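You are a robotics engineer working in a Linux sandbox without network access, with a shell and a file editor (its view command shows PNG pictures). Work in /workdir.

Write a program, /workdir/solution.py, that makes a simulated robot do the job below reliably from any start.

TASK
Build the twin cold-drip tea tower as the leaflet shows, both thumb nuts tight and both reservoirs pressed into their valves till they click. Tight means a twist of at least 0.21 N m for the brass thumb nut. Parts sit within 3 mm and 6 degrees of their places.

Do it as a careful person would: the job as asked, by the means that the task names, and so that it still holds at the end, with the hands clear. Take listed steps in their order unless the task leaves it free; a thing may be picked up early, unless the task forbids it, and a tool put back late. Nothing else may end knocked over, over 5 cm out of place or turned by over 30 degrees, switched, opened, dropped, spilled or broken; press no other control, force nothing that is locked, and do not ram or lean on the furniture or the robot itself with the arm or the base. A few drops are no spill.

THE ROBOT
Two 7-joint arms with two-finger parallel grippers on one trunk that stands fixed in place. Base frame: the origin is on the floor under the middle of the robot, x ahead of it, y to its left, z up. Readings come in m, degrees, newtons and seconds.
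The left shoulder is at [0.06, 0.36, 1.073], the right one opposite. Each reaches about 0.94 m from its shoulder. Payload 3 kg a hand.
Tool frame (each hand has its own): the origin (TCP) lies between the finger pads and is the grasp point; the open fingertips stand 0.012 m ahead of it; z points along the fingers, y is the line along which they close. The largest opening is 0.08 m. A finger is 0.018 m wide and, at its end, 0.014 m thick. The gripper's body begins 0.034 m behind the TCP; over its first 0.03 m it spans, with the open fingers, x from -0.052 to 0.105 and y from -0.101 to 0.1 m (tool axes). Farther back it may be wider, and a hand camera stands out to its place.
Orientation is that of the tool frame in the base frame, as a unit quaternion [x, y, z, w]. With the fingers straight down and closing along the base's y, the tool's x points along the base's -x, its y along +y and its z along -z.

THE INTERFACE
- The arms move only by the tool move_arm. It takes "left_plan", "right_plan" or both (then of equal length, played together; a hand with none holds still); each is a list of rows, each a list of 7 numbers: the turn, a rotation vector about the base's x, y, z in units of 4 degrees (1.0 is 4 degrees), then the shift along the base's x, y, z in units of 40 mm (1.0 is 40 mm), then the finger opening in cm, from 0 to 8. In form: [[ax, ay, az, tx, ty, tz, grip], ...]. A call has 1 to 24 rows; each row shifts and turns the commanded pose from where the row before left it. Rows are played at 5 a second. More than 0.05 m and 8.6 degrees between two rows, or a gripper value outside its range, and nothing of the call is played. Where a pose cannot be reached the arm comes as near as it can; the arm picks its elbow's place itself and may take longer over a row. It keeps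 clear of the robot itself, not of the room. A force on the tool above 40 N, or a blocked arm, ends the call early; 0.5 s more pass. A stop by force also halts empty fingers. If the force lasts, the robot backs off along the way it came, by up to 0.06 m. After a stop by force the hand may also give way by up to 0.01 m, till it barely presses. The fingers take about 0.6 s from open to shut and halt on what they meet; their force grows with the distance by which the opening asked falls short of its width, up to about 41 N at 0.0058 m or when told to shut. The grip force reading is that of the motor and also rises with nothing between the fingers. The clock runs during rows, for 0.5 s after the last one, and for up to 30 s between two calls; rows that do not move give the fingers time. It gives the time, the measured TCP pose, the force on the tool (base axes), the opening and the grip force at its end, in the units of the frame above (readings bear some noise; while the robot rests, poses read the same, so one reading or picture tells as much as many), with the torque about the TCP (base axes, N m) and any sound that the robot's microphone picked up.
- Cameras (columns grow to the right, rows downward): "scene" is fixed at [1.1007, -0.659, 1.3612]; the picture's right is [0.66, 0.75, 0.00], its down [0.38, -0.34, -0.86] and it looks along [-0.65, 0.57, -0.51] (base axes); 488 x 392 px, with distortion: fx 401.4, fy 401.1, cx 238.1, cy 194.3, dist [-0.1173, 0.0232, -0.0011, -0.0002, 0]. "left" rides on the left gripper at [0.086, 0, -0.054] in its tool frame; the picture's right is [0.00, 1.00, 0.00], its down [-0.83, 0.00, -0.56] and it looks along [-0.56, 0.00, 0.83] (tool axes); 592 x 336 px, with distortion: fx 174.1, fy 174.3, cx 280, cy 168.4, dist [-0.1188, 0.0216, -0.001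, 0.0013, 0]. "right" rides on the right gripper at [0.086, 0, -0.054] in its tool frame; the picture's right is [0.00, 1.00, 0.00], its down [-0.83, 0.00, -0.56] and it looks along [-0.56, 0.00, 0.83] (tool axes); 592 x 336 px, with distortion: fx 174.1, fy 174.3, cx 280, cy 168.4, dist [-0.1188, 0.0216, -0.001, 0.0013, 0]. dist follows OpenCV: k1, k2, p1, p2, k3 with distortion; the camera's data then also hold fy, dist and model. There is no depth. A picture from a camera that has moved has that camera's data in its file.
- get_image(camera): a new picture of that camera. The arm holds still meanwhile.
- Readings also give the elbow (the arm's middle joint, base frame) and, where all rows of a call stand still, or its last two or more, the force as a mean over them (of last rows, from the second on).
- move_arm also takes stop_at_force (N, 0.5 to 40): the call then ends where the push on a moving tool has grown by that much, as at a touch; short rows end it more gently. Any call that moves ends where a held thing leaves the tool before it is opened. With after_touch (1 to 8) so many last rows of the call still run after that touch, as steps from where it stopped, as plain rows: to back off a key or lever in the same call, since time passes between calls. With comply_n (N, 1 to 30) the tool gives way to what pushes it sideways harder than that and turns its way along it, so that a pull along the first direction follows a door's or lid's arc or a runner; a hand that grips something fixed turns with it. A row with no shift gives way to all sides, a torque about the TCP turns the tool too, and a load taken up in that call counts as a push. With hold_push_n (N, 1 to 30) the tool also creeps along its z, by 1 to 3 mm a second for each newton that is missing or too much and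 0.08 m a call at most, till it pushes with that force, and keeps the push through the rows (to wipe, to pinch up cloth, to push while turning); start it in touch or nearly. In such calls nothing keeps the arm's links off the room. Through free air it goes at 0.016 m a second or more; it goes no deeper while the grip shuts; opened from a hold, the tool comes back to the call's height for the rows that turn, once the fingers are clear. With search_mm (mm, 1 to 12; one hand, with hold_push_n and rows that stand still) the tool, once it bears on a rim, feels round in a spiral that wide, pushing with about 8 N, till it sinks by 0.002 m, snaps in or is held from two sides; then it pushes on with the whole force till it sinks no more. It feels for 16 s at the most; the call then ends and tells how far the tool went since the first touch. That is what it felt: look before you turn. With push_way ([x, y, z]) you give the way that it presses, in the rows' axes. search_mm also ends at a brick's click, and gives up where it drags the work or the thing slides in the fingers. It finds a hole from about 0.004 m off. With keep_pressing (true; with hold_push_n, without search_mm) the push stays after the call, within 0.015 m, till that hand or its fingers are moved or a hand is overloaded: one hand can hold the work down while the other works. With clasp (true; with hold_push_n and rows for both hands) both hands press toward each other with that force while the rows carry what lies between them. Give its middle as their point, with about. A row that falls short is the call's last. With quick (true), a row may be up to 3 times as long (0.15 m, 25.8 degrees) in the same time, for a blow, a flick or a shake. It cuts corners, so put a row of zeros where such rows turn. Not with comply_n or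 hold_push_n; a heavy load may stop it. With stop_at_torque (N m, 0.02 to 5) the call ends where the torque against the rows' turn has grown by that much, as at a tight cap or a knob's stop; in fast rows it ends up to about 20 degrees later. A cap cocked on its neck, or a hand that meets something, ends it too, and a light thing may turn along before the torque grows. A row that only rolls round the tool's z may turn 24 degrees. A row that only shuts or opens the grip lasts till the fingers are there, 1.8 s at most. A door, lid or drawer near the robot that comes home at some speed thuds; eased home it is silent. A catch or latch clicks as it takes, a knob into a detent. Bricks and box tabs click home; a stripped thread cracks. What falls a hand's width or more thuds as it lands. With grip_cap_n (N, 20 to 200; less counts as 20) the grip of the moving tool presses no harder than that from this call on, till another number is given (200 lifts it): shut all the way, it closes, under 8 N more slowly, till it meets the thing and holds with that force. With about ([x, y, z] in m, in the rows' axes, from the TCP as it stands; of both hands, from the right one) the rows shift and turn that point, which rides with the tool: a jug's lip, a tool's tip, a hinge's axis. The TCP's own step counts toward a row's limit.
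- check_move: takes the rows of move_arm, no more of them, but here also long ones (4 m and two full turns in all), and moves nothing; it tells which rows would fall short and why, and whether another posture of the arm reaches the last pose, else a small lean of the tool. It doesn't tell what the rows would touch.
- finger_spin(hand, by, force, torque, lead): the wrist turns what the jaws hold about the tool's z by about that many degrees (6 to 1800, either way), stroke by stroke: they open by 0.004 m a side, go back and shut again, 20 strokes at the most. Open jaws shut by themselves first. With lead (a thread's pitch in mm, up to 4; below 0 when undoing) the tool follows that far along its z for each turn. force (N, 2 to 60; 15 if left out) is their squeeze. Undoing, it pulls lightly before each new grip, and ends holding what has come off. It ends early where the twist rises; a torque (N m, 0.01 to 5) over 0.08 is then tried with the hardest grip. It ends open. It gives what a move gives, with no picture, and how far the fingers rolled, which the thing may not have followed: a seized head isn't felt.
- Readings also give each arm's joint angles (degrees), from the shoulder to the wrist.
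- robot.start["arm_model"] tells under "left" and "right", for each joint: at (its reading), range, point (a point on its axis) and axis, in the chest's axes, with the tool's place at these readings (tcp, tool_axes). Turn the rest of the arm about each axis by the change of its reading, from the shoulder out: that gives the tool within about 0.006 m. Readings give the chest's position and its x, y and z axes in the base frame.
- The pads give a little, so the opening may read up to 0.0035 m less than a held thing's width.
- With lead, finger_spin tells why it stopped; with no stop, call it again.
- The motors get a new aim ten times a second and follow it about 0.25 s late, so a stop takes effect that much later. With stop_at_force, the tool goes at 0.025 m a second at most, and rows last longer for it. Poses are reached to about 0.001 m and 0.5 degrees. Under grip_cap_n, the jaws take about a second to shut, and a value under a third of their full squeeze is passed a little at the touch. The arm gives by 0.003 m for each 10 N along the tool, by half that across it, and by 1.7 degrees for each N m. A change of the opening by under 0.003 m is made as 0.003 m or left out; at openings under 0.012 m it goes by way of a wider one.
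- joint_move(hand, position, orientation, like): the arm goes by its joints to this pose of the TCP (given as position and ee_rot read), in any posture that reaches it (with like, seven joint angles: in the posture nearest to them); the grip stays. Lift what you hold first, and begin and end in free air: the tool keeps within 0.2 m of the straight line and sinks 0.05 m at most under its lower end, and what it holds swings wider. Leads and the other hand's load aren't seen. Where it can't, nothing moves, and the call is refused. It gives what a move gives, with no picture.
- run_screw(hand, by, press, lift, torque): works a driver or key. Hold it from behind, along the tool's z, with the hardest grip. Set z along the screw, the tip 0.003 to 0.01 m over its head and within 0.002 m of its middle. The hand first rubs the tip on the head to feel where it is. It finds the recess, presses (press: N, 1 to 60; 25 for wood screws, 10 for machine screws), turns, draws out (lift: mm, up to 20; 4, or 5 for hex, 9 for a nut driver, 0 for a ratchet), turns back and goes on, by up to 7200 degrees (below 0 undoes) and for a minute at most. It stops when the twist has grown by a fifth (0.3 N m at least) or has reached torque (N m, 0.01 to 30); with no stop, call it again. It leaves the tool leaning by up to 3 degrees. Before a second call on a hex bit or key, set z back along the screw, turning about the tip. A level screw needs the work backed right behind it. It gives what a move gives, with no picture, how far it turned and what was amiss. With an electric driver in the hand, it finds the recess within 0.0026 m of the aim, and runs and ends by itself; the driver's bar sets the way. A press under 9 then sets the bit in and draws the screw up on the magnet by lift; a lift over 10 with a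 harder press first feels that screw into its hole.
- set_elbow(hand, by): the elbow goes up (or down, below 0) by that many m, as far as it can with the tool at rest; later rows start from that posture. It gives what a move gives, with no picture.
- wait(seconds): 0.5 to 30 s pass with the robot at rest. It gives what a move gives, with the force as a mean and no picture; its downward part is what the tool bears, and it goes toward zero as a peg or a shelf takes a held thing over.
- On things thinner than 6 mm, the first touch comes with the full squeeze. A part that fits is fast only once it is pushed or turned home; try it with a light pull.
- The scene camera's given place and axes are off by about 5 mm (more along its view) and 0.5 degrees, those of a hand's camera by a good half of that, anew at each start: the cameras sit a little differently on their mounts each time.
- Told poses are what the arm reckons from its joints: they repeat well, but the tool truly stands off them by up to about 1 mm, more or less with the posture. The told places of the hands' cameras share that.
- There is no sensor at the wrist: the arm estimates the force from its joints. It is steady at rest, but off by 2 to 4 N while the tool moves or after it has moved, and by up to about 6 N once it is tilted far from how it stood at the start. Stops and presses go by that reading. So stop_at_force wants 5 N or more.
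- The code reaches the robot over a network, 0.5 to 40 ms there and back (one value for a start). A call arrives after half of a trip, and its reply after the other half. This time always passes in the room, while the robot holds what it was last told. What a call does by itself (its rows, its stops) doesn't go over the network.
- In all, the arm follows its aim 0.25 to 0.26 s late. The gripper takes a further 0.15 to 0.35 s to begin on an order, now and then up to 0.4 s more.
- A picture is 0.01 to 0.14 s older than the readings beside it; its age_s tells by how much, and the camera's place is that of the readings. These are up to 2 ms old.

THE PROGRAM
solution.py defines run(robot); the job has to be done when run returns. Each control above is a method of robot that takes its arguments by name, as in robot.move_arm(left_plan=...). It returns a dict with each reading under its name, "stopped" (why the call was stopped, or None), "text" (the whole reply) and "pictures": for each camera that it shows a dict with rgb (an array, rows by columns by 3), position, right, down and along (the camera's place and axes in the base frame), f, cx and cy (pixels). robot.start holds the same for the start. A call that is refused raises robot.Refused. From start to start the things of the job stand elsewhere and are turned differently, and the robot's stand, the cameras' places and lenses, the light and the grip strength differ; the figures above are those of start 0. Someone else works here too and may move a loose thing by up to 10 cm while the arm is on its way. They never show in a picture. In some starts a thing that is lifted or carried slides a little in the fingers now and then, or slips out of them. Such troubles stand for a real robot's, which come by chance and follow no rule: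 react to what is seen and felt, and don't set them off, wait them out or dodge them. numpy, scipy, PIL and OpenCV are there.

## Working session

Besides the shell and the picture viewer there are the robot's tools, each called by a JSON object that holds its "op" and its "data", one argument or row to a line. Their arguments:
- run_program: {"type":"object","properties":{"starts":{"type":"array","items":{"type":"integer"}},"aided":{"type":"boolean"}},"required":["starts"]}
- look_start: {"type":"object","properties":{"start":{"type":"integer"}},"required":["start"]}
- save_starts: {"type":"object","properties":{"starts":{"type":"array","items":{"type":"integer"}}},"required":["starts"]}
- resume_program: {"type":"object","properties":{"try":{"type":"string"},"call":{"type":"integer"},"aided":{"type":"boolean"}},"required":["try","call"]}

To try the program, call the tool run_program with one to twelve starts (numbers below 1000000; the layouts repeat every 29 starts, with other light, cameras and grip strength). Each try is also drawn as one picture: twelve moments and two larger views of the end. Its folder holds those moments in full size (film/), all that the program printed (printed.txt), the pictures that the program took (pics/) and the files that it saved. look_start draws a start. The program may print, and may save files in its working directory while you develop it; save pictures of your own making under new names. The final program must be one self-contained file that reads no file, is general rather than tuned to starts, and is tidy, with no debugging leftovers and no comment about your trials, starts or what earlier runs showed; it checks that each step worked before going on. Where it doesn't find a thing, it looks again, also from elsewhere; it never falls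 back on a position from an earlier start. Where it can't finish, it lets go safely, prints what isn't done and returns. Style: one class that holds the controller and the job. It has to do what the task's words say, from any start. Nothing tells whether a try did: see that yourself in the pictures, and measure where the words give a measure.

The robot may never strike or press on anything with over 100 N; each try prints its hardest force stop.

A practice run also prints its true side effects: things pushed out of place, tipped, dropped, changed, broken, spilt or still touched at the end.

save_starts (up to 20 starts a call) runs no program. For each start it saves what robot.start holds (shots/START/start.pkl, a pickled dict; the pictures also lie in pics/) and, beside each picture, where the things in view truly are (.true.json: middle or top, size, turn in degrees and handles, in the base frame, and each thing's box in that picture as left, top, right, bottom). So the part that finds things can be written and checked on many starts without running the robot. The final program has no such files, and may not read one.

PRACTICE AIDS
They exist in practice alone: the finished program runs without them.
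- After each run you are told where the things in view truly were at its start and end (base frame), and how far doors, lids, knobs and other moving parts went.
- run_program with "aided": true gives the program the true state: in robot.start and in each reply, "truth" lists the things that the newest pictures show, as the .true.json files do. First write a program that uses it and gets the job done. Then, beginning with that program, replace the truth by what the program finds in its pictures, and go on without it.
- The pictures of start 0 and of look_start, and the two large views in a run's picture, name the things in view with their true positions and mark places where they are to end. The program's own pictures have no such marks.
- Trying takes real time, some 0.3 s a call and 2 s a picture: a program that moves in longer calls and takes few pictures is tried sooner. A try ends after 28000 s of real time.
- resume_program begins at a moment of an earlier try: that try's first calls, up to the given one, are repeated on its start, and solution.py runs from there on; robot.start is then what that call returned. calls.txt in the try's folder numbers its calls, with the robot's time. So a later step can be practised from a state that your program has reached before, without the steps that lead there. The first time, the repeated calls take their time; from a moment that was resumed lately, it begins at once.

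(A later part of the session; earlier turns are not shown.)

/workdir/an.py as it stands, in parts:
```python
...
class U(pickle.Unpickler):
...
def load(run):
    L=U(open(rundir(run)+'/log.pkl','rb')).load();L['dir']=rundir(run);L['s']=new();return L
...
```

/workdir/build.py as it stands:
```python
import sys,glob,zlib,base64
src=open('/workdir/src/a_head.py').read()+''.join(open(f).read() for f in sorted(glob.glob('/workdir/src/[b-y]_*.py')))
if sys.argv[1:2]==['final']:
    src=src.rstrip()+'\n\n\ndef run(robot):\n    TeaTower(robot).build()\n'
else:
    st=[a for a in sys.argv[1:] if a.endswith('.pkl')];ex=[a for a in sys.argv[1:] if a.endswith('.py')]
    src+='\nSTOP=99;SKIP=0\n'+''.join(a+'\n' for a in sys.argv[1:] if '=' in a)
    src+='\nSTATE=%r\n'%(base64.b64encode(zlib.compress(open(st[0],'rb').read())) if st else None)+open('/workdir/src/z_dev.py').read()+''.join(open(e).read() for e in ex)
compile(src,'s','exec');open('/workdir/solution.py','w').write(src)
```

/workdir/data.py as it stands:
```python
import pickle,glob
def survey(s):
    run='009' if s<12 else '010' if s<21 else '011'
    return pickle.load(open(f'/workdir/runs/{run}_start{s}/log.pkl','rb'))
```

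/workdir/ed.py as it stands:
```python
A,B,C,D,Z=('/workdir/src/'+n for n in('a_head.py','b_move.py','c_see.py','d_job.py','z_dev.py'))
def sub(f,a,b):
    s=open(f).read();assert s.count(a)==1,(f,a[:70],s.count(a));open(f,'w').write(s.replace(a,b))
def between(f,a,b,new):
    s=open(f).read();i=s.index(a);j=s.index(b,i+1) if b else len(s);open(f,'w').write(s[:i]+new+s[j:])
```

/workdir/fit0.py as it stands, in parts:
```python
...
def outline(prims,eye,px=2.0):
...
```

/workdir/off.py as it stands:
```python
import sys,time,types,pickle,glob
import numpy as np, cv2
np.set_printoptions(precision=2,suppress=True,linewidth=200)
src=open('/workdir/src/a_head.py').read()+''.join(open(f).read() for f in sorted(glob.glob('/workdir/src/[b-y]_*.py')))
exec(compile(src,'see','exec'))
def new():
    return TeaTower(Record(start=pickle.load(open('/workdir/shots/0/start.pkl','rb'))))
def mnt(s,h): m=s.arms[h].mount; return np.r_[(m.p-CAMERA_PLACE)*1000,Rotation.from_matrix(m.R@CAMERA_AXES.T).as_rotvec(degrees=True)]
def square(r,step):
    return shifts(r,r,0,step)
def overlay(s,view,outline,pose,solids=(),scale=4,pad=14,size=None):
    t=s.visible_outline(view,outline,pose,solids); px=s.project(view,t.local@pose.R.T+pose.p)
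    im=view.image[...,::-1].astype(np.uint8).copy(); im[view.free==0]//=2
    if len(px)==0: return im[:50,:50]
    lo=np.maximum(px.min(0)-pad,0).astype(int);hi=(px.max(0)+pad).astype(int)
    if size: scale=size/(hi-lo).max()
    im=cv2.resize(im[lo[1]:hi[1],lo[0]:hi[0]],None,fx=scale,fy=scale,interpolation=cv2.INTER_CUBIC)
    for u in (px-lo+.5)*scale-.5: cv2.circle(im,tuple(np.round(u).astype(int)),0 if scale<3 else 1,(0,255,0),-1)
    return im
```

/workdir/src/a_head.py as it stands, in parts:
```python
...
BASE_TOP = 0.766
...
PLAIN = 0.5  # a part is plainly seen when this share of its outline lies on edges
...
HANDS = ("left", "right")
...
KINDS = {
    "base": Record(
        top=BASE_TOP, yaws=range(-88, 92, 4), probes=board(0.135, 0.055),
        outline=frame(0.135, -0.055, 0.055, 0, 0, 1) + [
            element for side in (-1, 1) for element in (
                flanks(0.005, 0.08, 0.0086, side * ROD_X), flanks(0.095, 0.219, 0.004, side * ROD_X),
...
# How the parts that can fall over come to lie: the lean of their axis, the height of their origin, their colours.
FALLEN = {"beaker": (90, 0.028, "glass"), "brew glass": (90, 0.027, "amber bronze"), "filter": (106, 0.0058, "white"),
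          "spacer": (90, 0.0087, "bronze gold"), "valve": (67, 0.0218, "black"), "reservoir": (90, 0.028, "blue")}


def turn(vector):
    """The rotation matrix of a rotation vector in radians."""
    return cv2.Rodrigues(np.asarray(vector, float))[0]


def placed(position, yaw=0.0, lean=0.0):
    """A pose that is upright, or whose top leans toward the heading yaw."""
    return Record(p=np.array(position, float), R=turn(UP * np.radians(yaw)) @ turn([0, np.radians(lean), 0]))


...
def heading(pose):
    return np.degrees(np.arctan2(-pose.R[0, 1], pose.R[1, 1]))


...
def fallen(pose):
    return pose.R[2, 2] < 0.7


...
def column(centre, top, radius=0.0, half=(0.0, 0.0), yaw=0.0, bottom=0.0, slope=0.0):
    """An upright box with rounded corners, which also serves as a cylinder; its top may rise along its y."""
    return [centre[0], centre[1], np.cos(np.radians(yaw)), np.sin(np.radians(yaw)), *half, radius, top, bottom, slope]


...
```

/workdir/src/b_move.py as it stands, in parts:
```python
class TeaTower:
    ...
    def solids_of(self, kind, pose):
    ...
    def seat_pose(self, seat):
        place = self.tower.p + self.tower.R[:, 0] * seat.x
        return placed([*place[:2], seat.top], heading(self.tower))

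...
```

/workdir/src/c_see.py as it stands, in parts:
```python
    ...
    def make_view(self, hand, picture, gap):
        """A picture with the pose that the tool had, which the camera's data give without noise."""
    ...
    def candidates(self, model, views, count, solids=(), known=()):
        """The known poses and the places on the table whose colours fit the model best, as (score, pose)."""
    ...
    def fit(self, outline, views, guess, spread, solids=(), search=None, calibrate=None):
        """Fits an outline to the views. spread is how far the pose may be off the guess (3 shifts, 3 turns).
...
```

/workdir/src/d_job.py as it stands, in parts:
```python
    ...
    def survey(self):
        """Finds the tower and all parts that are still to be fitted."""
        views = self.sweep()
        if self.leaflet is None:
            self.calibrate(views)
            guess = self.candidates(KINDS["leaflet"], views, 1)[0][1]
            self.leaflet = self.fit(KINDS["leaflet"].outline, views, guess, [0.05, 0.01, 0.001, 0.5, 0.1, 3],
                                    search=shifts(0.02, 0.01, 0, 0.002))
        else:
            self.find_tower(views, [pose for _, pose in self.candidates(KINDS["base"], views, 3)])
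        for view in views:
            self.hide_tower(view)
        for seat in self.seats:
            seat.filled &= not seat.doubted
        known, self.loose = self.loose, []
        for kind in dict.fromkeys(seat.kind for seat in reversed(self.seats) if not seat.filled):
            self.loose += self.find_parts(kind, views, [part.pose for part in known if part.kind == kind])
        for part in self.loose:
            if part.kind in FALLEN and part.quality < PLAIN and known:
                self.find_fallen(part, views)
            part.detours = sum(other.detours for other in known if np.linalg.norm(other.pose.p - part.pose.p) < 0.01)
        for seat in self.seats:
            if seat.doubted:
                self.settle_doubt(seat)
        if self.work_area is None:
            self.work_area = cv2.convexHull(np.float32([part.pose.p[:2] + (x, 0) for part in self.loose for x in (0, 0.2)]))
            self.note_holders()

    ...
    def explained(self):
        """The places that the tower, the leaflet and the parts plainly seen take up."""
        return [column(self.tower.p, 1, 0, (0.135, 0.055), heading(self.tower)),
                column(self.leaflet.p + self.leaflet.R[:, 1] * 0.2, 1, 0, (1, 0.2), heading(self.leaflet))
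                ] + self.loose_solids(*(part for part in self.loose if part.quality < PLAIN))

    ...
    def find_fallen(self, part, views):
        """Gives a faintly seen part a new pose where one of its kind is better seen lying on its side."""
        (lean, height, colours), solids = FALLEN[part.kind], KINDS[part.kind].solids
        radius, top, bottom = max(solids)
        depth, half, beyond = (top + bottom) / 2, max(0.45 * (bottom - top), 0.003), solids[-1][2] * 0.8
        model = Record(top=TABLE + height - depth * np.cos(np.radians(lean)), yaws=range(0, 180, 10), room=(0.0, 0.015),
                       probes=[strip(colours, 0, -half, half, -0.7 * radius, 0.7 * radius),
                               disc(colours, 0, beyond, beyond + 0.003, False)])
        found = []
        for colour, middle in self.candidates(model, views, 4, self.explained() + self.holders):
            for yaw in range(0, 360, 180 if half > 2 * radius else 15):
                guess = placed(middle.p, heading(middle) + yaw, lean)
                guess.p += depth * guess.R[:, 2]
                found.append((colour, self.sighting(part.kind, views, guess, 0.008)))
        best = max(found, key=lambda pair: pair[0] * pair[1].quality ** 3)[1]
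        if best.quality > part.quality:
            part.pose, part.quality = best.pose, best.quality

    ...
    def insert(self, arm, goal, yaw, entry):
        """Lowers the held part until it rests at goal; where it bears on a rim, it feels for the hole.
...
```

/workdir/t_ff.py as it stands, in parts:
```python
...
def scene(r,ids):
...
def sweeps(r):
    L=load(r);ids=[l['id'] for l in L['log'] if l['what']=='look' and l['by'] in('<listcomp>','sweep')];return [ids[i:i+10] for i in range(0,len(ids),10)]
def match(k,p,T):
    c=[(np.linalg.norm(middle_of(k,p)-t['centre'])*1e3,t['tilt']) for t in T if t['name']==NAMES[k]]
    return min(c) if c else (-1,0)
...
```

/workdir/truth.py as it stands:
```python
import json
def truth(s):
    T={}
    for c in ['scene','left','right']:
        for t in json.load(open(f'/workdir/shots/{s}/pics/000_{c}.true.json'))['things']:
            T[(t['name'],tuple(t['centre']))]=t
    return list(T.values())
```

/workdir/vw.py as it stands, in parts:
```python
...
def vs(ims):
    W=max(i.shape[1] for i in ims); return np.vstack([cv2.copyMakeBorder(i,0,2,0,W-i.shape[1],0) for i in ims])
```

```bash
cd /workdir; cat > /tmp/e3.py <<'EOF'
import sys;sys.path.insert(0,'/workdir')
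from ed import *
sub(D,"(part for part in self.loose if part.quality < PLAIN))","(part for part in self.loose if part.quality < PLAIN and not fallen(part.pose)))")
sub(D,"if best.quality > part.quality:","if best.quality > part.quality + 0.12:")
sub(D,'''        found = []
        for colour, middle in self.candidates(model, views, 4, self.explained() + self.holders):''','''        near, right = self.work_area.min((0, 1)) - 1.04
        off_table, found = [column((near, 0), 1, 0, (1, 1)), column((0.5, right), 1, 0, (1, 1))], []
        for colour, middle in self.candidates(model, views, 4, self.explained() + self.holders + off_table):''')
sub(D,'''        for seat in self.seats:
            for x, y, c, s, hx, hy, radius, *heights, _ in self.solids_of(seat.kind, self.seat_pose(seat)) * seat.filled:
''','''        for seat in (seat for seat in self.seats if seat.filled):
            for x, y, c, s, hx, hy, radius, *heights, _ in self.solids_of(seat.kind, self.seat_pose(seat)):
''')
EOF
python /tmp/e3.py; cat > /tmp/b2.py <<'EOF'
import sys;sys.path.insert(0,'/workdir')
from t_ff import *
import off
r='023_start37'
for col in ('white','white grey','white grey glass'):
  FALLEN['filter']=(106,0.0058,col)
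  for ids in sweeps(r)[1:]:
    L,s,V,T=scene(r,ids)
    c0=s.candidates
    def c(model,*a):
        o=c0(model,*a)
        if model.probes[0].colours==col and len(model.probes)==2 and hasattr(model,'yaws'): print(col,[('%.2f'%x,(p.p[:2]*1e3).round(),round(heading(p))) for x,p in o])
        return o
    s.candidates=c
    for x in s.seats: x.filled=False
    ff=s.find_fallen;s.find_fallen=lambda p,v: ff(p,v) if p.kind=='filter' else None
    s.survey();print([(p.quality,p.pose.p,fallen(p.pose)) for p in s.loose if p.kind=='filter'])
EOF
OMP_NUM_THREADS=1 python /tmp/b2.py
```

```text
white [('0.47', array([ 856., -136.]), 60), ('0.46', array([798., -32.]), 40), ('0.42', array([794., -48.]), 120), ('0.40', array([618., 310.]), 130)]
[(np.float64(0.8782051282051282), array([ 0.82, -0.05,  0.81]), np.False_), (np.float64(0.7150837988826816), array([ 0.83, -0.19,  0.75]), np.True_)]
white [('0.57', array([796., -36.]), 30), ('0.47', array([794., -52.]), 160), ('0.46', array([618., 310.]), 70), ('0.45', array([590., 310.]), 120)]
[(np.float64(0.9285714285714286), array([ 0.82, -0.05,  0.81]), np.False_), (np.float64(0.36129032258064514), array([ 0.29, -0.23,  0.8 ]), np.False_)]
white grey [('0.61', array([392.,  28.]), 80), ('0.56', array([ 856., -136.]), 60), ('0.51', array([408.,  24.]), 80), ('0.51', array([796., -36.]), 80)]
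[(np.float64(0.8782051282051282), array([ 0.82, -0.05,  0.81]), np.False_), (np.float64(0.7150837988826816), array([ 0.83, -0.19,  0.75]), np.True_)]
white grey [('0.62', array([796., -36.]), 80), ('0.59', array([396.,  28.]), 80), ('0.54', array([618., 310.]), 60), ('0.54', array([602., 310.]), 120)]
[(np.float64(0.9285714285714286), array([ 0.82, -0.05,  0.81]), np.False_), (np.float64(0.36129032258064514), array([ 0.29, -0.23,  0.8 ]), np.False_)]
white grey glass [('0.83', array([ 852., -136.]), 70), ('0.64', array([390.,  28.]), 70), ('0.63', array([ 866., -142.]), 70), ('0.60', array([ 846., -150.]), 150)]
[(np.float64(0.8782051282051282), array([ 0.82, -0.05,  0.81]), np.False_), (np.float64(0.71900826446281), array([ 0.83, -0.19,  0.75]), np.True_)]
white grey glass [('0.81', array([ 856., -138.]), 70), ('0.67', array([796., -36.]), 100), ('0.67', array([618., 310.]), 90), ('0.64', array([602., 310.]), 90)]
[(np.float64(0.9285714285714286), array([ 0.82, -0.05,  0.81]), np.False_), (np.float64(0.6619318181818182), array([ 0.83, -0.19,  0.75]), np.True_)]
```

```bash
cd /workdir; cat > /tmp/e4.py <<'EOF'
import sys;sys.path.insert(0,'/workdir')
from ed import *
between(A,'FALLEN = {','def turn(','''FALLEN = {"beaker": (90, 0.028, "glass"), "brew glass": (90, 0.027, "amber bronze"),
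          "filter": (106, 0.0058, "white grey glass"), "spacer": (90, 0.0087, "bronze gold"),
          "valve": (67, 0.0218, "black"), "reservoir": (90, 0.028, "blue")}


''')
sub(D,"self.candidates(model, views, 4, self.explained()","self.candidates(model, views, 6, self.explained()")
EOF
python /tmp/e4.py
cat > t_sur.py <<'EOF'
from t_ff import *
from data import survey
from truth import truth
for st in map(int,sys.argv[1:]):
    t0=time.time();s=new();L=survey(st);V=[s.make_view(l['cam'],l['pic'],0.08) for l in L if l['tag'] in('sur','cal')]
    S=V[:sum(l['tag']=='sur' for l in L)];T=truth(st)
    def cal(views):
        c=s.candidates(KINDS['base'],S,1)[0];B={}
        for h in HANDS:
            W=[v for v in V if v.hand==h]
            b=s.fit(KINDS['base'].outline[:4],W,c[1],[.02,.02,.0005,.05,.05,5],search=square(.012,.002),calibrate=[.002]*3+[.2]*3)
            B[h]=b=s.fit(KINDS['base'].outline,W,b,[.02,.02,.0007,.1,.1,5],calibrate=[.003]*3+[.35]*3)
        s.tower=placed([*b.p[:2],BASE_TOP],heading(b))
    s.calibrate=cal;s.sweep=lambda:S;s.survey()
    old=U(open(f'v/det{st}.pkl','rb')).load()
    out=[]
    for p in s.loose:
        d=min(np.linalg.norm(p.pose.p-o.p) for o in old[p.kind])*1e3
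        if d>4 or p.quality<0.5: out.append('%s(%.0f,%.0f) q%.2f d%.0f true%.0f'%(p.kind,*p.pose.p[:2]*1e3,p.quality,d,match(p.kind,p.pose,T)[0]))
    print(st,len(s.loose),' | '.join(out),flush=True)
EOF
export OMP_NUM_THREADS=1; (python t_ff.py 023_start63; python t_sur.py $(seq 0 2 28)) > /tmp/a 2>&1 & (python t_ff.py 023_start37 022_start33; python t_sur.py $(seq 1 2 28)) >/tmp/b 2>&1; wait; cat /tmp/a; echo; cat /tmp/b
```

```text
023_start63 0 T11 reservoir(751,-97) q0.47 d-1 t0 | nut(588,-213) q0.92 d93 t0 | brew glass(694,51) q0.55 d1 t0 | brew glass(556,42) q0.48 d3 t0 | beaker(331,-228) q0.50 d1 t0
023_start63 1 T28 reservoir(752,-97) q0.55 d-1 t0 | valve~(868,224) q0.50 d1 t67 | nut(589,-213) q0.89 d93 t0 | spacer~(858,138) q0.86 d3 t90 | brew glass(556,40) q0.52 d1 t0 | brew glass~(860,44) q0.49 d2 t90 | beaker(330,-228) q0.47 d1 t0
023_start63 2 T23 valve~(873,209) q0.48 d15 t67 | nut(589,-213) q0.88 d93 t0 | spacer~(856,139) q0.81 d2 t90 | brew glass(556,41) q0.52 d2 t0 | brew glass~(860,44) q0.51 d2 t90
0 18 lid(331,67) q0.63 d6 true4 | lid(367,209) q0.66 d6 true5 | reservoir(307,-56) q0.46 d3 true-1 | valve(710,49) q0.76 d6 true5 | shelf(551,236) q0.92 d6 true6 | shelf(552,149) q0.83 d8 true5 | brew glass(527,53) q0.59 d6 true4 | brew glass(620,53) q0.54 d6 true5
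2 18 brew glass(527,59) q0.49 d3 true2 | brew glass(605,53) q0.47 d3 true2 | beaker(380,-214) q0.45 d3 true1
4 18 
6 18 shelf(530,254) q0.90 d5 true5 | shelf(539,168) q0.92 d4 true3 | brew glass(530,51) q0.49 d3 true2
8 18 lid(268,55) q0.47 d3 true5 | reservoir(714,-92) q0.48 d1 true-1
10 18 
12 18 lid(442,245) q0.74 d4 true4 | lid(361,155) q0.61 d4 true4 | valve(489,43) q0.76 d4 true4 | valve(774,55) q0.61 d4 true4 | nut(486,138) q0.77 d4 true4 | shelf(679,247) q0.99 d4 true4 | shelf(690,162) q1.00 d5 true4 | spacer(716,-26) q0.55 d4 true4 | filter(371,45) q0.56 d4 true4 | brew glass(686,40) q0.56 d4 true4 | brew glass(578,32) q0.55 d4 true4
14 18 lid(333,180) q0.64 d6 true6 | reservoir(280,-109) q0.44 d4 true-1 | valve(716,67) q0.78 d6 true6 | valve(418,64) q0.71 d6 true6 | shelf(623,242) q0.99 d6 true6 | shelf(633,157) q1.00 d6 true6 | spacer(770,-18) q0.45 d4 true5 | brew glass(627,61) q0.62 d5 true7 | brew glass(508,62) q0.55 d5 true6 | beaker(289,71) q0.50 d5 true6
16 18 beaker(493,-182) q0.50 d2 true2
18 18 reservoir(372,22) q0.47 d2 true-1
20 18 
22 18 lid(316,228) q0.65 d5 true6 | lid(364,66) q0.54 d5 true6 | reservoir(695,-107) q0.45 d0 true-1 | reservoir(293,-67) q0.43 d1 true-1 | valve(733,37) q0.74 d5 true6 | valve(456,56) q0.73 d5 true6 | shelf(574,235) q0.99 d5 true6 | shelf(570,149) q1.00 d5 true7 | spacer(704,-25) q0.56 d5 true6 | spacer(778,-81) q0.54 d5 true6 | filter(854,-24) q0.56 d5 true8 | brew glass(546,49) q0.53 d5 true6 | beaker(620,-223) q0.45 d1 true3 | beaker(284,-234) q0.43 d2 true7
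24 18 reservoir(728,-89) q0.44 d1 true-1 | beaker(300,-201) q0.38 d2 true2
26 18 lid(465,210) q0.71 d4 true2 | lid(365,150) q0.56 d4 true2 | valve(478,105) q0.73 d4 true2 | shelf(671,293) q1.00 d4 true2 | shelf(668,207) q0.99 d4 true2 | filter(350,22) q0.48 d1 true2 | brew glass(673,112) q0.56 d4 true1 | brew glass(569,106) q0.48 d4 true1
28 18 reservoir(287,-92) q0.47 d2 true-1 | brew glass(614,55) q0.47 d2 true3 | beaker(308,-191) q0.49 d1 true3

023_start37 0 T11 nut(419,-202) q0.94 d330 t0
023_start37 1 T29 reservoir~(771,153) q0.62 d-1 t0 | nut(419,-202) q0.87 d330 t0 | spacer~(341,-1) q0.73 d1 t90 | filter~(841,-163) q0.72 d4 t106 | brew glass~(796,68) q0.60 d3 t90
023_start37 2 T30 reservoir~(770,154) q0.61 d-1 t0 | nut(419,-202) q0.91 d330 t0 | spacer~(336,-2) q0.59 d6 t90 | filter~(841,-163) q0.66 d4 t106 | brew glass~(796,70) q0.61 d2 t90
022_start33 0 T10 reservoir(710,-99) q0.54 d-1 t0 | reservoir(292,-123) q0.51 d-1 t0 | nut(811,-105) q0.86 d239 t0 | brew glass(619,59) q0.52 d2 t0 | beaker(278,-210) q0.44 d3 t0
022_start33 1 T16 reservoir(710,-99) q0.55 d-1 t0 | nut(810,-105) q0.84 d239 t0 | beaker(278,-210) q0.45 d3 t0 | beaker~(268,-223) q0.49 d15 t0
022_start33 2 T14 nut(810,-105) q0.82 d239 t0 | brew glass(619,58) q0.50 d2 t0 | beaker(279,-211) q0.50 d2 t0 | beaker(340,314) q0.34 d379 t0
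022_start33 3 T12 reservoir(292,-123) q0.53 d-1 t0 | reservoir(711,-99) q0.52 d-1 t0 | nut(810,-105) q0.87 d239 t0 | beaker~(265,-183) q0.41 d33 t0
022_start33 4 T8 reservoir(710,-98) q0.53 d-1 t0 | nut(810,-105) q0.85 d239 t0
1 18 lid(298,13) q0.62 d5 true3 | lid(299,120) q0.60 d5 true4 | valve(725,49) q0.79 d5 true3 | valve(436,39) q0.73 d4 true4 | shelf(609,250) q1.00 d5 true3 | shelf(613,164) q1.00 d5 true4 | spacer(767,-34) q0.59 d4 true4 | spacer(694,-14) q0.55 d4 true3 | brew glass(526,47) q0.60 d5 true3 | brew glass(636,44) q0.56 d5 true3
3 18 lid(384,30) q0.55 d8 true5 | lid(479,169) q0.68 d8 true6 | reservoir(399,-62) q0.35 d4 true-1 | valve(506,52) q0.76 d8 true6 | valve(782,46) q0.57 d8 true5 | shelf(665,268) q1.00 d8 true8 | shelf(668,182) q0.98 d8 true7 | spacer(878,-15) q0.63 d8 true6 | spacer(795,-27) q0.56 d8 true5 | brew glass(693,37) q0.48 d8 true5 | brew glass(598,48) q0.33 d6 true5 | beaker(870,62) q0.49 d7 true5 | beaker(389,-174) q0.27 d4 true4
5 18 lid(443,129) q0.59 d5 true2 | lid(356,21) q0.42 d3 true2 | shelf(668,233) q0.99 d5 true3 | shelf(657,148) q1.00 d5 true3 | spacer(625,52) q0.74 d5 true1 | brew glass(694,51) q0.58 d5 true2 | brew glass(555,42) q0.49 d5 true3
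7 18 lid(323,66) q0.57 d6 true1 | lid(383,188) q0.59 d6 true1 | reservoir(304,-89) q0.43 d3 true-1 | reservoir(711,-105) q0.48 d2 true-1 | valve(704,58) q0.71 d6 true1 | valve(423,66) q0.57 d6 true1 | shelf(575,254) q0.95 d7 true3 | shelf(848,95) q0.84 d6 true2 | spacer(743,-25) q0.43 d5 true3 | spacer(696,-18) q0.33 d5 true4 | brew glass(615,66) q0.61 d6 true1 | brew glass(512,57) q0.53 d6 true1 | beaker(317,-199) q0.42 d7 true3 | beaker(791,-94) q0.43 d2 true3
9 18 lid(335,218) q0.64 d8 true6 | lid(438,212) q0.52 d8 true6 | reservoir(699,-105) q0.42 d1 true-1 | reservoir(298,-27) q0.27 d3 true-1 | valve(698,58) q0.74 d8 true6 | valve(435,48) q0.60 d8 true6 | shelf(657,247) q1.00 d8 true6 | shelf(646,162) q1.00 d8 true6 | brew glass(525,48) q0.53 d8 true6 | brew glass(609,52) q0.49 d8 true6 | beaker(799,61) q0.41 d5 true4 | beaker(289,-127) q0.30 d6 true3
11 18 beaker(348,-216) q0.43 d3 true2
13 18 brew glass(494,35) q0.50 d2 true3
15 18 
17 18 reservoir(707,-114) q0.49 d2 true-1 | brew glass(482,48) q0.47 d2 true2
19 18 
21 18 lid(305,91) q0.56 d5 true5 | lid(297,243) q0.56 d4 true5 | reservoir(278,-61) q0.42 d2 true-1 | valve(713,51) q0.74 d4 true5 | valve(445,56) q0.70 d4 true5 | nut(394,207) q0.62 d4 true5 | shelf(596,254) q1.00 d5 true4 | shelf(592,168) q0.98 d5 true4 | spacer(700,-16) q0.60 d5 true5 | spacer(738,-39) q0.59 d4 true5 | brew glass(535,50) q0.51 d4 true4 | beaker(320,-175) q0.46 d1 true1
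23 18 
25 18 
27 18 
```

```bash
cd /workdir; python - <<'EOF'
import cv2
from vw import vs
cv2.imwrite('v/a.png',vs([cv2.imread('v/ff63.png'),cv2.imread('v/ff37.png')]))
EOF
```

```text
(no output)
```

View /workdir/v/a.png

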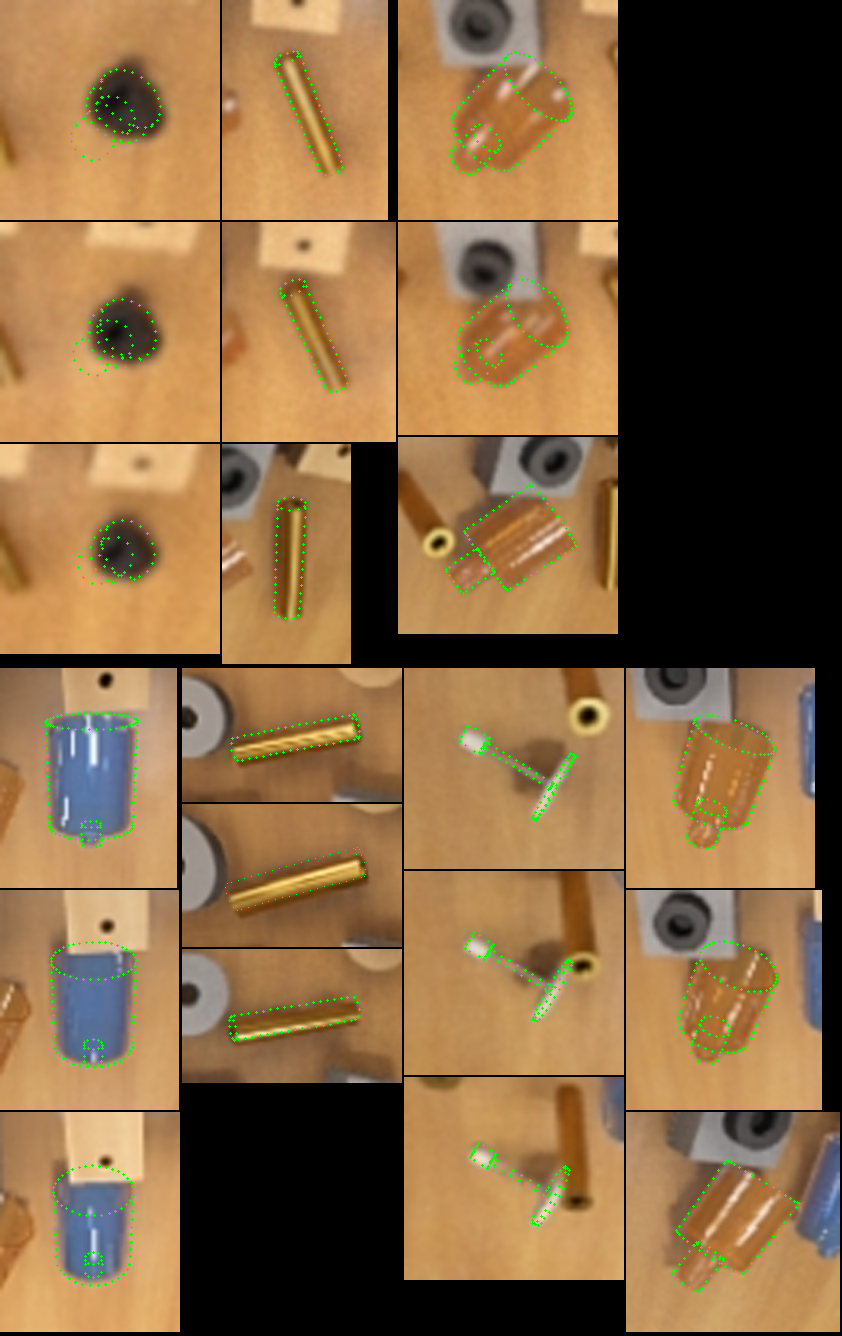

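```bash
cd /workdir; cat t_plan.py; export OMP_NUM_THREADS=1; python t_plan.py $(seq 0 2 28) > /tmp/a 2>&1 & python t_plan.py $(seq 1 2 28) >/tmp/b 2>&1; wait; cat /tmp/a /tmp/b | cut -c1-400
```

```text
from off import *
def setup(st):
    D=pickle.load(open(f'v/det{st}.pkl','rb'));s=new()
    s.tower=D['base'][0];s.leaflet=D['leaflet'][0]
    s.loose=[Record(kind=k,pose=placed([*p.p[:2],KINDS[k].top if p.p[2]>0.761 or k!='shelf' else 0.755],heading(p)),detours=0,weighed=-1) for k in D if k not in('base','leaflet') for p in D[k]]
    s.note_holders()
    s.work_area=cv2.convexHull(np.float32([p.pose.p[:2]+(x,0) for p in s.loose for x in (0,.2)]))
    return s
def why(s,P,goal):
    k=P.part.kind;ob=s.obstacles(P.part);out=[]
    for i in (0,1):
        pos,ang=s.tool_pose(k,[P.part.pose,goal][i],P.grasp,[P.take_yaw,P.put_yaw][i],i==0)
        import off;rec=[];d0=off.distances
        def d(*a):
            r=d0(*a);rec.append((a,r));return r
        off.distances=d;g=s.strain(P.arm,pos,ang,[P.grasp.opening,KINDS[k].width+.01][i],ob,[])[1];off.distances=d0
        (pts,cols),r=rec[0];rad=np.r_[s.hand_spheres(P.arm,.05)[:,3],[.058]*15];r=r-rad[:,None];a,b=np.unravel_index(r.argmin(),r.shape)
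        out.append((g,' <%s %s yaw%.0f pt%s ob%d%s>'%('TP'[i],(P.part.pose.p[:2]*1000).round(),ang[0],((pts[a]-pos)@attitude(ang)*1000).round(),b,(np.array(cols[b])[[0,1,6,7]]*1000).round())))
    return min(out)[1]
def rehearse(s):
    line='';ok=True
    while not all(x.filled for x in s.seats):
        step=min(x.step for x in s.seats if not x.filled);seats=[x for x in s.seats if x.step==step and not x.filled]
        try: P=s.next_plan(seats)
        except Setback as e:
            ok=False;P=s.plan([p for p in s.loose if p.kind==seats[0].kind],[s.seat_pose(x) for x in seats]);line+=' FAIL'
            if P.cost==np.inf: return line+' %s NONE'%seats[0].kind
        g=P.grasp;k=P.part.kind
        if P.spot is not None:
            line+=' [@%d %s:%s,t%d,g%.0f %s->%s]'%(step,k[:4],P.arm.hand[0],g.tilt,P.gap*1e3,(P.part.pose.p[:2]*1e3).round(),(P.spot.p[:2]*1e3).round());P.part.pose=P.spot;P.part.detours+=1;pass;continue
        if P.gap<0.002: line+=why(s,P,s.seat_pose(seats[P.goal]))
        if P.gap<0.003 or abs(g.tilt)>32 or k=='shelf' or (k=='nut' and g.tilt):
            line+=' %s:%s,t%d%s%s,g%.0f'%(k[:4],P.arm.hand[0],g.tilt,',a%.0f,s%.0f,r%d'%(g.along*1e3,g.aside*1e3,g.roll) if k=='shelf' else '',' shallow'*(g.depth!=KINDS[k].depth),P.gap*1000)
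        seats[P.goal].filled=True;s.loose=[p for p in s.loose if p is not P.part]
        for a in s.arms.values(): a.parked=a is not P.arm
    return line
if __name__=='__main__':
  for st in map(int,sys.argv[1:]):
    t0=time.time();print(st,rehearse(setup(st)),'T%.0f'%(time.time()-t0),flush=True)
0  shel:l,t14,a5,s-5,r4 shallow,g3 filt:l,t-40,g6 shel:l,t0,a-5,s0,r0,g5 nut:r,t-8,g7 nut:r,t-16,g7 T20
2  shel:l,t10,a15,s0,r4 shallow,g4 shel:l,t0,a-5,s0,r0,g5 nut:r,t-16,g7 nut:r,t-24,g7 lid:l,t40,g11 T21
4  shel:l,t0,a35,s0,r0,g5 shel:l,t-22,a-45,s5,r-4 shallow,g6 nut:r,t16,g7 nut:r,t-24,g7 T20
6  shel:l,t10,a25,s0,r0,g3 shel:l,t0,a-5,s0,r0,g5 nut:r,t-16,g7 nut:r,t-24,g7 T20
8  shel:l,t0,a25,s0,r0,g5 shel:l,t0,a-15,s0,r0,g5 nut:r,t16,g7 lid:l,t40,g11 T18
10  [@0 filt:r,t44,g3 [901. -43.]->[860. -60.]] shel:l,t0,a25,s0,r0,g5 shel:l,t14,a45,s-5,r6 shallow,g4 nut:r,t-16,g7 nut:r,t-24,g7 T32
12  shel:l,t0,a35,s0,r0,g5 [@5 rese:r,t16,g14 [ 742. -149.]->[581.  34.]] shel:l,t0,a-45,s0,r0,g5 nut:r,t48,g7 T100
14  [@0 nut:r,t-16,g9 [ 596. -170.]->[ 800. -100.]] shel:l,t0,a25,s0,r0,g5 shel:l,t0,a5,s0,r0,g5 nut:r,t-24,g7 nut:r,t32,g7 T46
16  <T [904. -90.] yaw58 pt[ 12.  51. -44.] ob32[ 813. -120.   28.  824.]> beak:r,t-46 shallow,g0 shel:l,t0,a45,s0,r0,g5 spac:l,t-40,g10 shel:l,t0,a-35,s0,r0,g4 nut:r,t-16,g7 T33
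18  shel:l,t-2,a35,s0,r0 shallow,g4 spac:r,t-40,g10 shel:l,t14,a45,s-5,r6 shallow,g4 nut:r,t-8,g7 nut:r,t-8,g7 T24
20  shel:l,t0,a35,s0,r0,g5 shel:l,t-22,a-45,s5,r-4 shallow,g5 nut:r,t-8,g7 lid:l,t40,g11 T26
22  shel:l,t0,a25,s0,r0,g5 filt:r,t-40,g6 shel:l,t0,a-5,s0,r0,g5 nut:r,t-8,g7 lid:l,t40,g11 T22
24  shel:l,t0,a25,s0,r0,g5 shel:l,t0,a-45,s0,r0,g5 nut:r,t24,g7 T25
26  shel:l,t-2,a45,s0,r0 shallow,g5 shel:l,t16,a25,s-5,r4 shallow,g6 nut:r,t-8,g7 nut:r,t-16,g7 T27
28  shel:l,t0,a25,s0,r0,g5 filt:r,t-40,g5 shel:l,t0,a45,s0,r0,g5 nut:r,t-8,g7 T23
1  shel:l,t0,a35,s0,r0,g5 shel:l,t-16,a-45,s-5,r4 shallow,g6 nut:r,t-24,g7 nut:r,t-24,g5 T20
3  beak:l,t-40,g6 shel:l,t0,a25,s0,r0,g5 [@3 rese:r,t24,g15 [ 805. -125.]->[700.  41.]] [@3 nut:r,t-32,g3 [ 885. -149.]->[ 400. -180.]] spac:l,t-40,g10 shel:l,t16,a-5,s-11,r6 shallow,g4 nut:r,t-16,g7 T58
5  shel:l,t0,a25,s0,r0,g5 shel:l,t0,a-5,s0,r0,g5 nut:r,t16,g7 nut:r,t24,g7 T20
7  shel:l,t0,a15,s-11,r12,g13 shel:l,t14,a5,s-5,r4 shallow,g6 nut:r,t-8,g7 nut:r,t-8,g7 T19
9  shel:l,t0,a25,s0,r0,g5 shel:l,t0,a-5,s0,r0,g5 nut:r,t-24,g7 T21
11  shel:l,t8,a25,s0,r4 shallow,g4 shel:l,t0,a-5,s0,r0,g5 nut:l,t24,g7 nut:r,t-16,g7 T20
13  shel:l,t0,a25,s0,r0,g5 shel:l,t0,a-5,s0,r0,g5 nut:r,t-16,g7 nut:r,t-24,g7 T21
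15  shel:l,t0,a25,s0,r0,g5 shel:l,t-10,a-45,s-5,r8,g24 nut:r,t-8,g7 T17
17  shel:l,t0,a35,s0,r0,g5 shel:l,t0,a-5,s0,r0,g5 nut:r,t-16,g7 T20
19  shel:l,t0,a25,s0,r0,g5 shel:l,t0,a-5,s0,r0,g5 nut:r,t24,g7 T18
21  shel:l,t8,a25,s0,r2 shallow,g6 shel:l,t0,a-5,s0,r0,g5 nut:l,t16,g7 nut:r,t-24,g7 lid:l,t40,g11 T19
23  shel:l,t0,a25,s0,r0,g5 shel:l,t0,a-5,s0,r0,g5 nut:r,t-8,g7 nut:r,t-24,g7 T21
25  shel:l,t0,a35,s0,r0,g5 shel:l,t10,a45,s0,r0,g3 nut:r,t-8,g7 nut:r,t-24,g7 T24
27  shel:l,t0,a45,s0,r0,g5 shel:l,t16,a5,s5,r-2 shallow,g6 nut:r,t-24,g7 T30
```

```bash
cd /workdir; python build.py; cat pr.sh
```

```text
#!/bin/bash
# usage: pr.sh rundir [pattern]
sed -E 's/hardest press of base, trunk or arm so far: [0-9]+ N( \| )?//; s/stops so far: [0-9]+( \| )?//; s/stopped in row [0-9]+ \([a-z]+ hand\): the force on the tool changed by as much as was asked.*//; s/; the commanded pose is now the measured one//' runs/$1*/printed.txt | grep -vE '^   #[0-9]+ [a-z_]+: *$' | grep -E "${2:-.}" | cut -c1-${W:-230}
```

{"op": "run_program", "data": {
  "starts": [62,41],
  "aided": true
}}

```text
start 62: the program ran to its end; ended at 1449 s after 788 calls; force stops 0; side effects: none; picture: runs/024_start62/film.png
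truly, at the start (base frame, m): tower base middle [0.522, -0.059, 0.865], turned 1.0 degrees; tower shelf middle [0.643, 0.174, 0.759], turned -1.0 degrees; glass beaker middle [0.278, -0.213, 0.773], turned -8.0 degrees; amber brew glass middle [0.535, 0.062, 0.791], turned -3.0 degrees; white filter middle [0.454, -0.175, 0.772], turned -173.0 degrees; brass spacer middle [0.702, -0.031, 0.786], turned 16.0 degrees; black drip valve middle [0.445, 0.066, 0.77], turned -3.0 degrees; wooden lid middle [0.328, -0.007, 0.754], turned 68.0 degrees; tower shelf middle [0.645, 0.26, 0.759], turned -1.0 degrees; glass beaker middle [0.8, -0.181, 0.773], turned 92.0 degrees; amber brew glass middle [0.619, 0.057, 0.791], turned -4.0 degrees; white filter middle [0.668, -0.199, 0.772], turned 109.0 degrees; brass spacer middle [0.764, -0.044, 0.786], turned 14.0 degrees; black drip valve middle [0.709, 0.051, 0.77], turned -4.0 degrees; wooden lid middle [0.325, 0.154, 0.754], turned 112.0 degrees; brass thumb nut middle [0.587, -0.188, 0.748], turned -84.0 degrees
truly, at the end (base frame, m): tower base middle [0.522, -0.059, 0.865], turned 1.0 degrees; tower shelf middle [0.522, -0.059, 0.859], turned 2.0 degrees; glass beaker middle [0.565, -0.057, 0.794], turned 57.0 degrees; amber brew glass middle [0.564, -0.059, 0.882], turned 11.0 degrees; white filter middle [0.564, -0.06, 0.904], turned 161.0 degrees; brass spacer middle [0.41, -0.062, 0.913], turned -3.0 degrees; black drip valve middle [0.48, -0.06, 0.968], turned 0.0 degrees; wooden lid middle [0.48, -0.06, 1.063], turned 99.0 degrees; tower shelf middle [0.522, -0.059, 0.966], turned 2.0 degrees; glass beaker middle [0.48, -0.06, 0.794], turned -57.0 degrees; amber brew glass middle [0.481, -0.061, 0.882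], turned 16.0 degrees; white filter middle [0.48, -0.061, 0.904], turned 117.0 degrees; brass spacer middle [0.634, -0.056, 0.913], turned -66.0 degrees; black drip valve middle [0.564, -0.057, 0.968], turned -71.0 degrees; wooden lid middle [0.564, -0.056, 1.063], turned 58.0 degrees; brass thumb nut middle [0.41, -0.062, 0.982], turned -25.0 degrees
063.0 at 1075.8 TOUCH F [2.1, 1.2, 1.7] M [0.1, 0.24, 0.02] w14.9
   fingers 25.0 -> 24.8 gf 0.1
     inspect      #760 p [ 479.6  -58.7 1075.2] d [ 0.5  0.3 -0.3] [-0.   -0.01  0.  ] q0.70 n110
TAKE #760 t1410 real3187 lid left [324. 154. 768.] tilt 32 along 0 aside 0 roll 0 yaws -38 -92 gap 11.4 
     approach.locate #764 p [323.5 154.  767.3] d [-0.  -0.5 -0.3] [ 0.  0. -0.] q0.97 n76
     is_there     #764 p [323.6 153.9 767. ] d [ 0.  -0.  -0.3] [ 0. -0. -0.] q0.97 n76
     approach.locate #766 p [323.6 154.1 766.7] d [ 0.1  0.1 -0.6] [ 0.01 -0.   -0.  ] q0.76 n141
     is_there     #766 p [323.8 154.3 766.3] d [ 0.2  0.2 -0.3] [ 0.01 -0.   -0.  ] q0.59 n64
   lower #768 799.6->769.6 at 769.9  F [-1.0, -0.7, 1.9] M [0.09, 0.05, -0.01] w34.8
     is_there     #769 p [324.  154.2 765.9] d [ 0.4  0.1 -0.7] [ 0.01 -0.   -0.  ] q0.54 n70
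   fingers 0.0 -> 14.6 gf 30.8
     grip         #771 p [-1.1 -0.1  3.4] d [-0.3 -0.1  0.1] [-0.   -0.02 -0.  ] q0.53 n56
   lower #772 769.9->804.9 at 804.7  F [-1.4, -1.4, -0.7] M [0.18, 0.03, -0.07] w14.6
 FIT #772 lid 0.042
     check_grip   #775 p [-1.1 -0.   3.4] d [ 0.  0. -0.] [-0. -0. -0.] q0.32 n32
     check_grip   #775 p [-0.1  0.   3.7] d [1.1 0.1 0.3] [-0.01 -1.61 -0.01] q0.56 n45
   !SLID #775 [-0.1  0.   3.7] tilt 1.4 w14.6 true-belief [ 0.4  1.2 -1.9] tilt 0
     find_tower   #775 p [521.4 -58.1 765.8] d [ 0.1 -0.6 -0.2] [ 0.01  0.03 -0.1 ] q0.72 n273
     aim          #775 p [ 563.6  -56.7 1055.7] d [0.2 0.2 0.2] [-0.  0. -0.] q0.85 n82
     check_grip   #778 p [-0.1  0.   3.7] d [-0. -0. -0.] [ 0. -0.  0.] q0.45 n38
     check_grip   #778 p [-2.1  0.1  5. ] d [-2.   0.1  1.3] [-0.   -0.86 -0.  ] q0.47 n43
   grip #778 [-0.1  0.   3.7] tilt 0.3 w14.6 true-belief [-0.1  0.3 -2.1] tilt 1
     aim          #778 p [ 563.6  -56.7 1056. ] d [0.2 0.2 0.5] [ 0.01 -0.    0.  ] q0.81 n106
     check_grip   #780 p [-0.1  0.   3.7] d [-0. -0. -0.] [ 0. -0.  0.] q0.40 n39
     check_grip   #780 p [-2.3  0.1  3.4] d [-2.2  0.1 -0.3] [-0.01  2.24 -0.  ] q0.57 n48
   !SLID #780 [-2.3  0.1  3.4] tilt 2.1 w14.6 true-belief [ 2.2  0.1 -1.8] tilt 1
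     aim          #780 p [ 563.6  -56.5 1055.8] d [0.3 0.4 0.3] [ 0.03 -0.   -0.  ] q0.76 n132
   home 1079.6
   lower #782 1090.6->1067.6 at 1078.6 TOUCH F [-0.9, -2.6, 3.0] M [0.13, 0.02, 0.0] w14.6
   fingers 25.0 -> 24.6 gf 0.1
     inspect      #786 p [ 563.2  -56.  1074.8] d [-0.5  0.5 -0.7] [ 0.01  0.   -0.  ] q0.63 n72
The tower is built.
END #788 t1449 real3263 filled 18

start 41: the program ran to its end; ended at 2070 s after 1226 calls; force stops 0; side effects: none; picture: runs/024_start41/film.png
truly, at the start (base frame, m): tower base middle [0.544, -0.073, 0.865], turned -1.0 degrees; tower shelf middle [0.693, 0.164, 0.759], turned 7.0 degrees; glass beaker middle [0.359, -0.03, 0.773], turned 174.0 degrees; amber brew glass middle [0.581, 0.034, 0.791], turned -8.0 degrees; white filter middle [0.374, 0.047, 0.772], turned 82.0 degrees; brass spacer middle [0.719, -0.024, 0.786], turned -22.0 degrees; black drip valve middle [0.492, 0.046, 0.77], turned -8.0 degrees; wooden lid middle [0.364, 0.158, 0.754], turned 70.0 degrees; tower shelf middle [0.682, 0.249, 0.759], turned 7.0 degrees; glass beaker middle [0.608, -0.191, 0.773], turned 135.0 degrees; amber brew glass middle [0.689, 0.041, 0.791], turned 10.0 degrees; white filter middle [0.849, -0.22, 0.772], turned -167.0 degrees; brass spacer middle [0.815, -0.158, 0.786], turned -25.0 degrees; black drip valve middle [0.778, 0.057, 0.77], turned 10.0 degrees; wooden lid middle [0.445, 0.247, 0.754], turned -12.0 degrees; brass thumb nut middle [0.489, 0.14, 0.748], turned 93.0 degrees
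truly, at the end (base frame, m): tower base middle [0.544, -0.073, 0.865], turned -1.0 degrees; tower shelf middle [0.545, -0.073, 0.859], turned -1.0 degrees; glass beaker middle [0.587, -0.074, 0.794], turned 32.0 degrees; amber brew glass middle [0.587, -0.075, 0.882], turned 22.0 degrees; white filter middle [0.503, -0.072, 0.904], turned 82.0 degrees; brass spacer middle [0.657, -0.075, 0.913], turned -56.0 degrees; black drip valve middle [0.503, -0.073, 0.968], turned 5.0 degrees; wooden lid middle [0.586, -0.074, 1.063], turned 2.0 degrees; tower shelf middle [0.545, -0.074, 0.966], turned -1.0 degrees; glass beaker middle [0.502, -0.074, 0.794], turned 152.0 degrees; amber brew glass middle [0.503, -0.073, 0.882], turned 25.0 degrees; white filter middle [0.587, -0.075, 0.904], turned -125.0 degrees; brass spacer middle [0.432, -0.072, 0.913], turned 2.0 degrees; black drip valve middle [0.586, -0.074, 0.968], turned 8.0 degrees; wooden lid middle [0.503, -0.073, 1.063], turned -8.0 degrees; brass thumb nut middle [0.432, -0.072, 0.982], turned 53.0 degrees
 M [-0.16, 0.14, 0.05] w14.7
   fingers 25.0 -> 24.8 gf 0.0
     inspect      #1198 p [ 502.6  -72.8 1075.4] d [ 0.2 -0.1 -0.1] [ 0.    0.01 -0.  ] q0.83 n128
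TAKE #1198 t2032 real4383 lid left [364. 157. 768.] tilt 24 along 0 aside 0 roll 0 yaws -34 -100 gap 11.2 
     approach.locate #1201 p [364.2 157.4 767.4] d [ 0.4  0.1 -0.4] [ 0. -0. -0.] q0.93 n78
     is_there     #1201 p [364.3 157.3 767. ] d [ 0.  -0.  -0.4] [ 0. -0.  0.] q0.93 n76
     approach.locate #1203 p [364.  158.  766.4] d [-0.3  0.6 -1. ] [ 0.01  0.01 -0.  ] q0.75 n171
     is_there     #1203 p [364.  158.1 766. ] d [ 0.1  0.1 -0.5] [ 0.    0.01 -0.  ] q0.83 n113
   lower #1205 799.0->769.0 at 768.3  F [1.5, 0.7, 0.2] M [-0.17, 0.11, -0.03] w34.7
     is_there     #1206 p [364.6 158.  766.2] d [ 0.6  0.  -0.2] [ 0.    0.01 -0.  ] q0.60 n91
   fingers 0.0 -> 14.5 gf 30.3
     grip         #1208 p [0.2 0.7 2.7] d [-0.5  0.7 -0.2] [-0.01  0.06 -0.  ] q0.67 n86
   lower #1209 768.7->803.7 at 803.6  F [1.4, -0.4, -1.9] M [0.09, 0.24, -0.09] w14.5
 FIT #1209 lid 0.042
     check_grip   #1212 p [0.2 0.7 2.7] d [-0.  0. -0.] [-0. -0. -0.] q0.31 n35
     check_grip   #1212 p [-1.4  0.8  7.1] d [-1.6  0.1  4.4] [-0.01 -2.28 -0.  ] q0.60 n62
   !SLID #1212 [-1.4  0.8  7.1] tilt 2.2 w14.5 true-belief [ 2.  -0.3 -1.7] tilt 0
     find_tower   #1212 p [544.4 -74.3 765.4] d [ 0.2 -0.8 -0.6] [ 0.   -0.   -0.11] q0.79 n290
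     aim          #1212 p [ 586.3  -74.7 1055.7] d [-0.1  0.2  0.2] [-0.  0. -0.] q0.98 n118
     check_grip   #1216 p [-1.4  0.8  7.1] d [ 0. -0.  0.] [-0.  0. -0.] q0.53 n57
     check_grip   #1216 p [-1.3  0.7  6.5] d [ 0.1 -0.1 -0.6] [0.   0.92 0.  ] q0.55 n60
   grip #1216 [-1.4  0.8  7.1] tilt 0.3 w14.5 true-belief [ 1.6 -0.4 -1.4] tilt 2
     aim          #1216 p [ 586.4  -74.7 1055.7] d [-0.   0.3  0.2] [ 0.01 -0.01 -0.  ] q0.88 n156
     check_grip   #1218 p [-1.4  0.8  7.1] d [ 0. -0.  0.] [0. 0. 0.] q0.48 n53
     check_grip   #1218 p [-2.9  1.   7. ] d [-1.5  0.2 -0.1] [-0.01  1.69 -0.01] q0.61 n61
   grip #1218 [-1.4  0.8  7.1] tilt 0.3 w14.5 true-belief [ 0.9 -0.2 -1.9] tilt 2
     aim          #1218 p [ 586.4  -74.7 1055.7] d [-0.   0.3  0.2] [ 0.02 -0.01 -0.  ] q0.89 n182
   home 1082.5
   lower #1220 1093.5->1070.5 at 1081.2 TOUCH F [0.3, 1.6, 0.3] M [-0.2, -0.04, -0.08] w14.5
   fingers 25.0 -> 24.6 gf 0.1
     inspect      #1224 p [ 586.1  -74.3 1074.9] d [-0.3  0.4 -0.6] [ 0.01  0.   -0.  ] q0.70 n88
Not done: a nut is not home.
END #1226 t2070 real4457 filled 18
```

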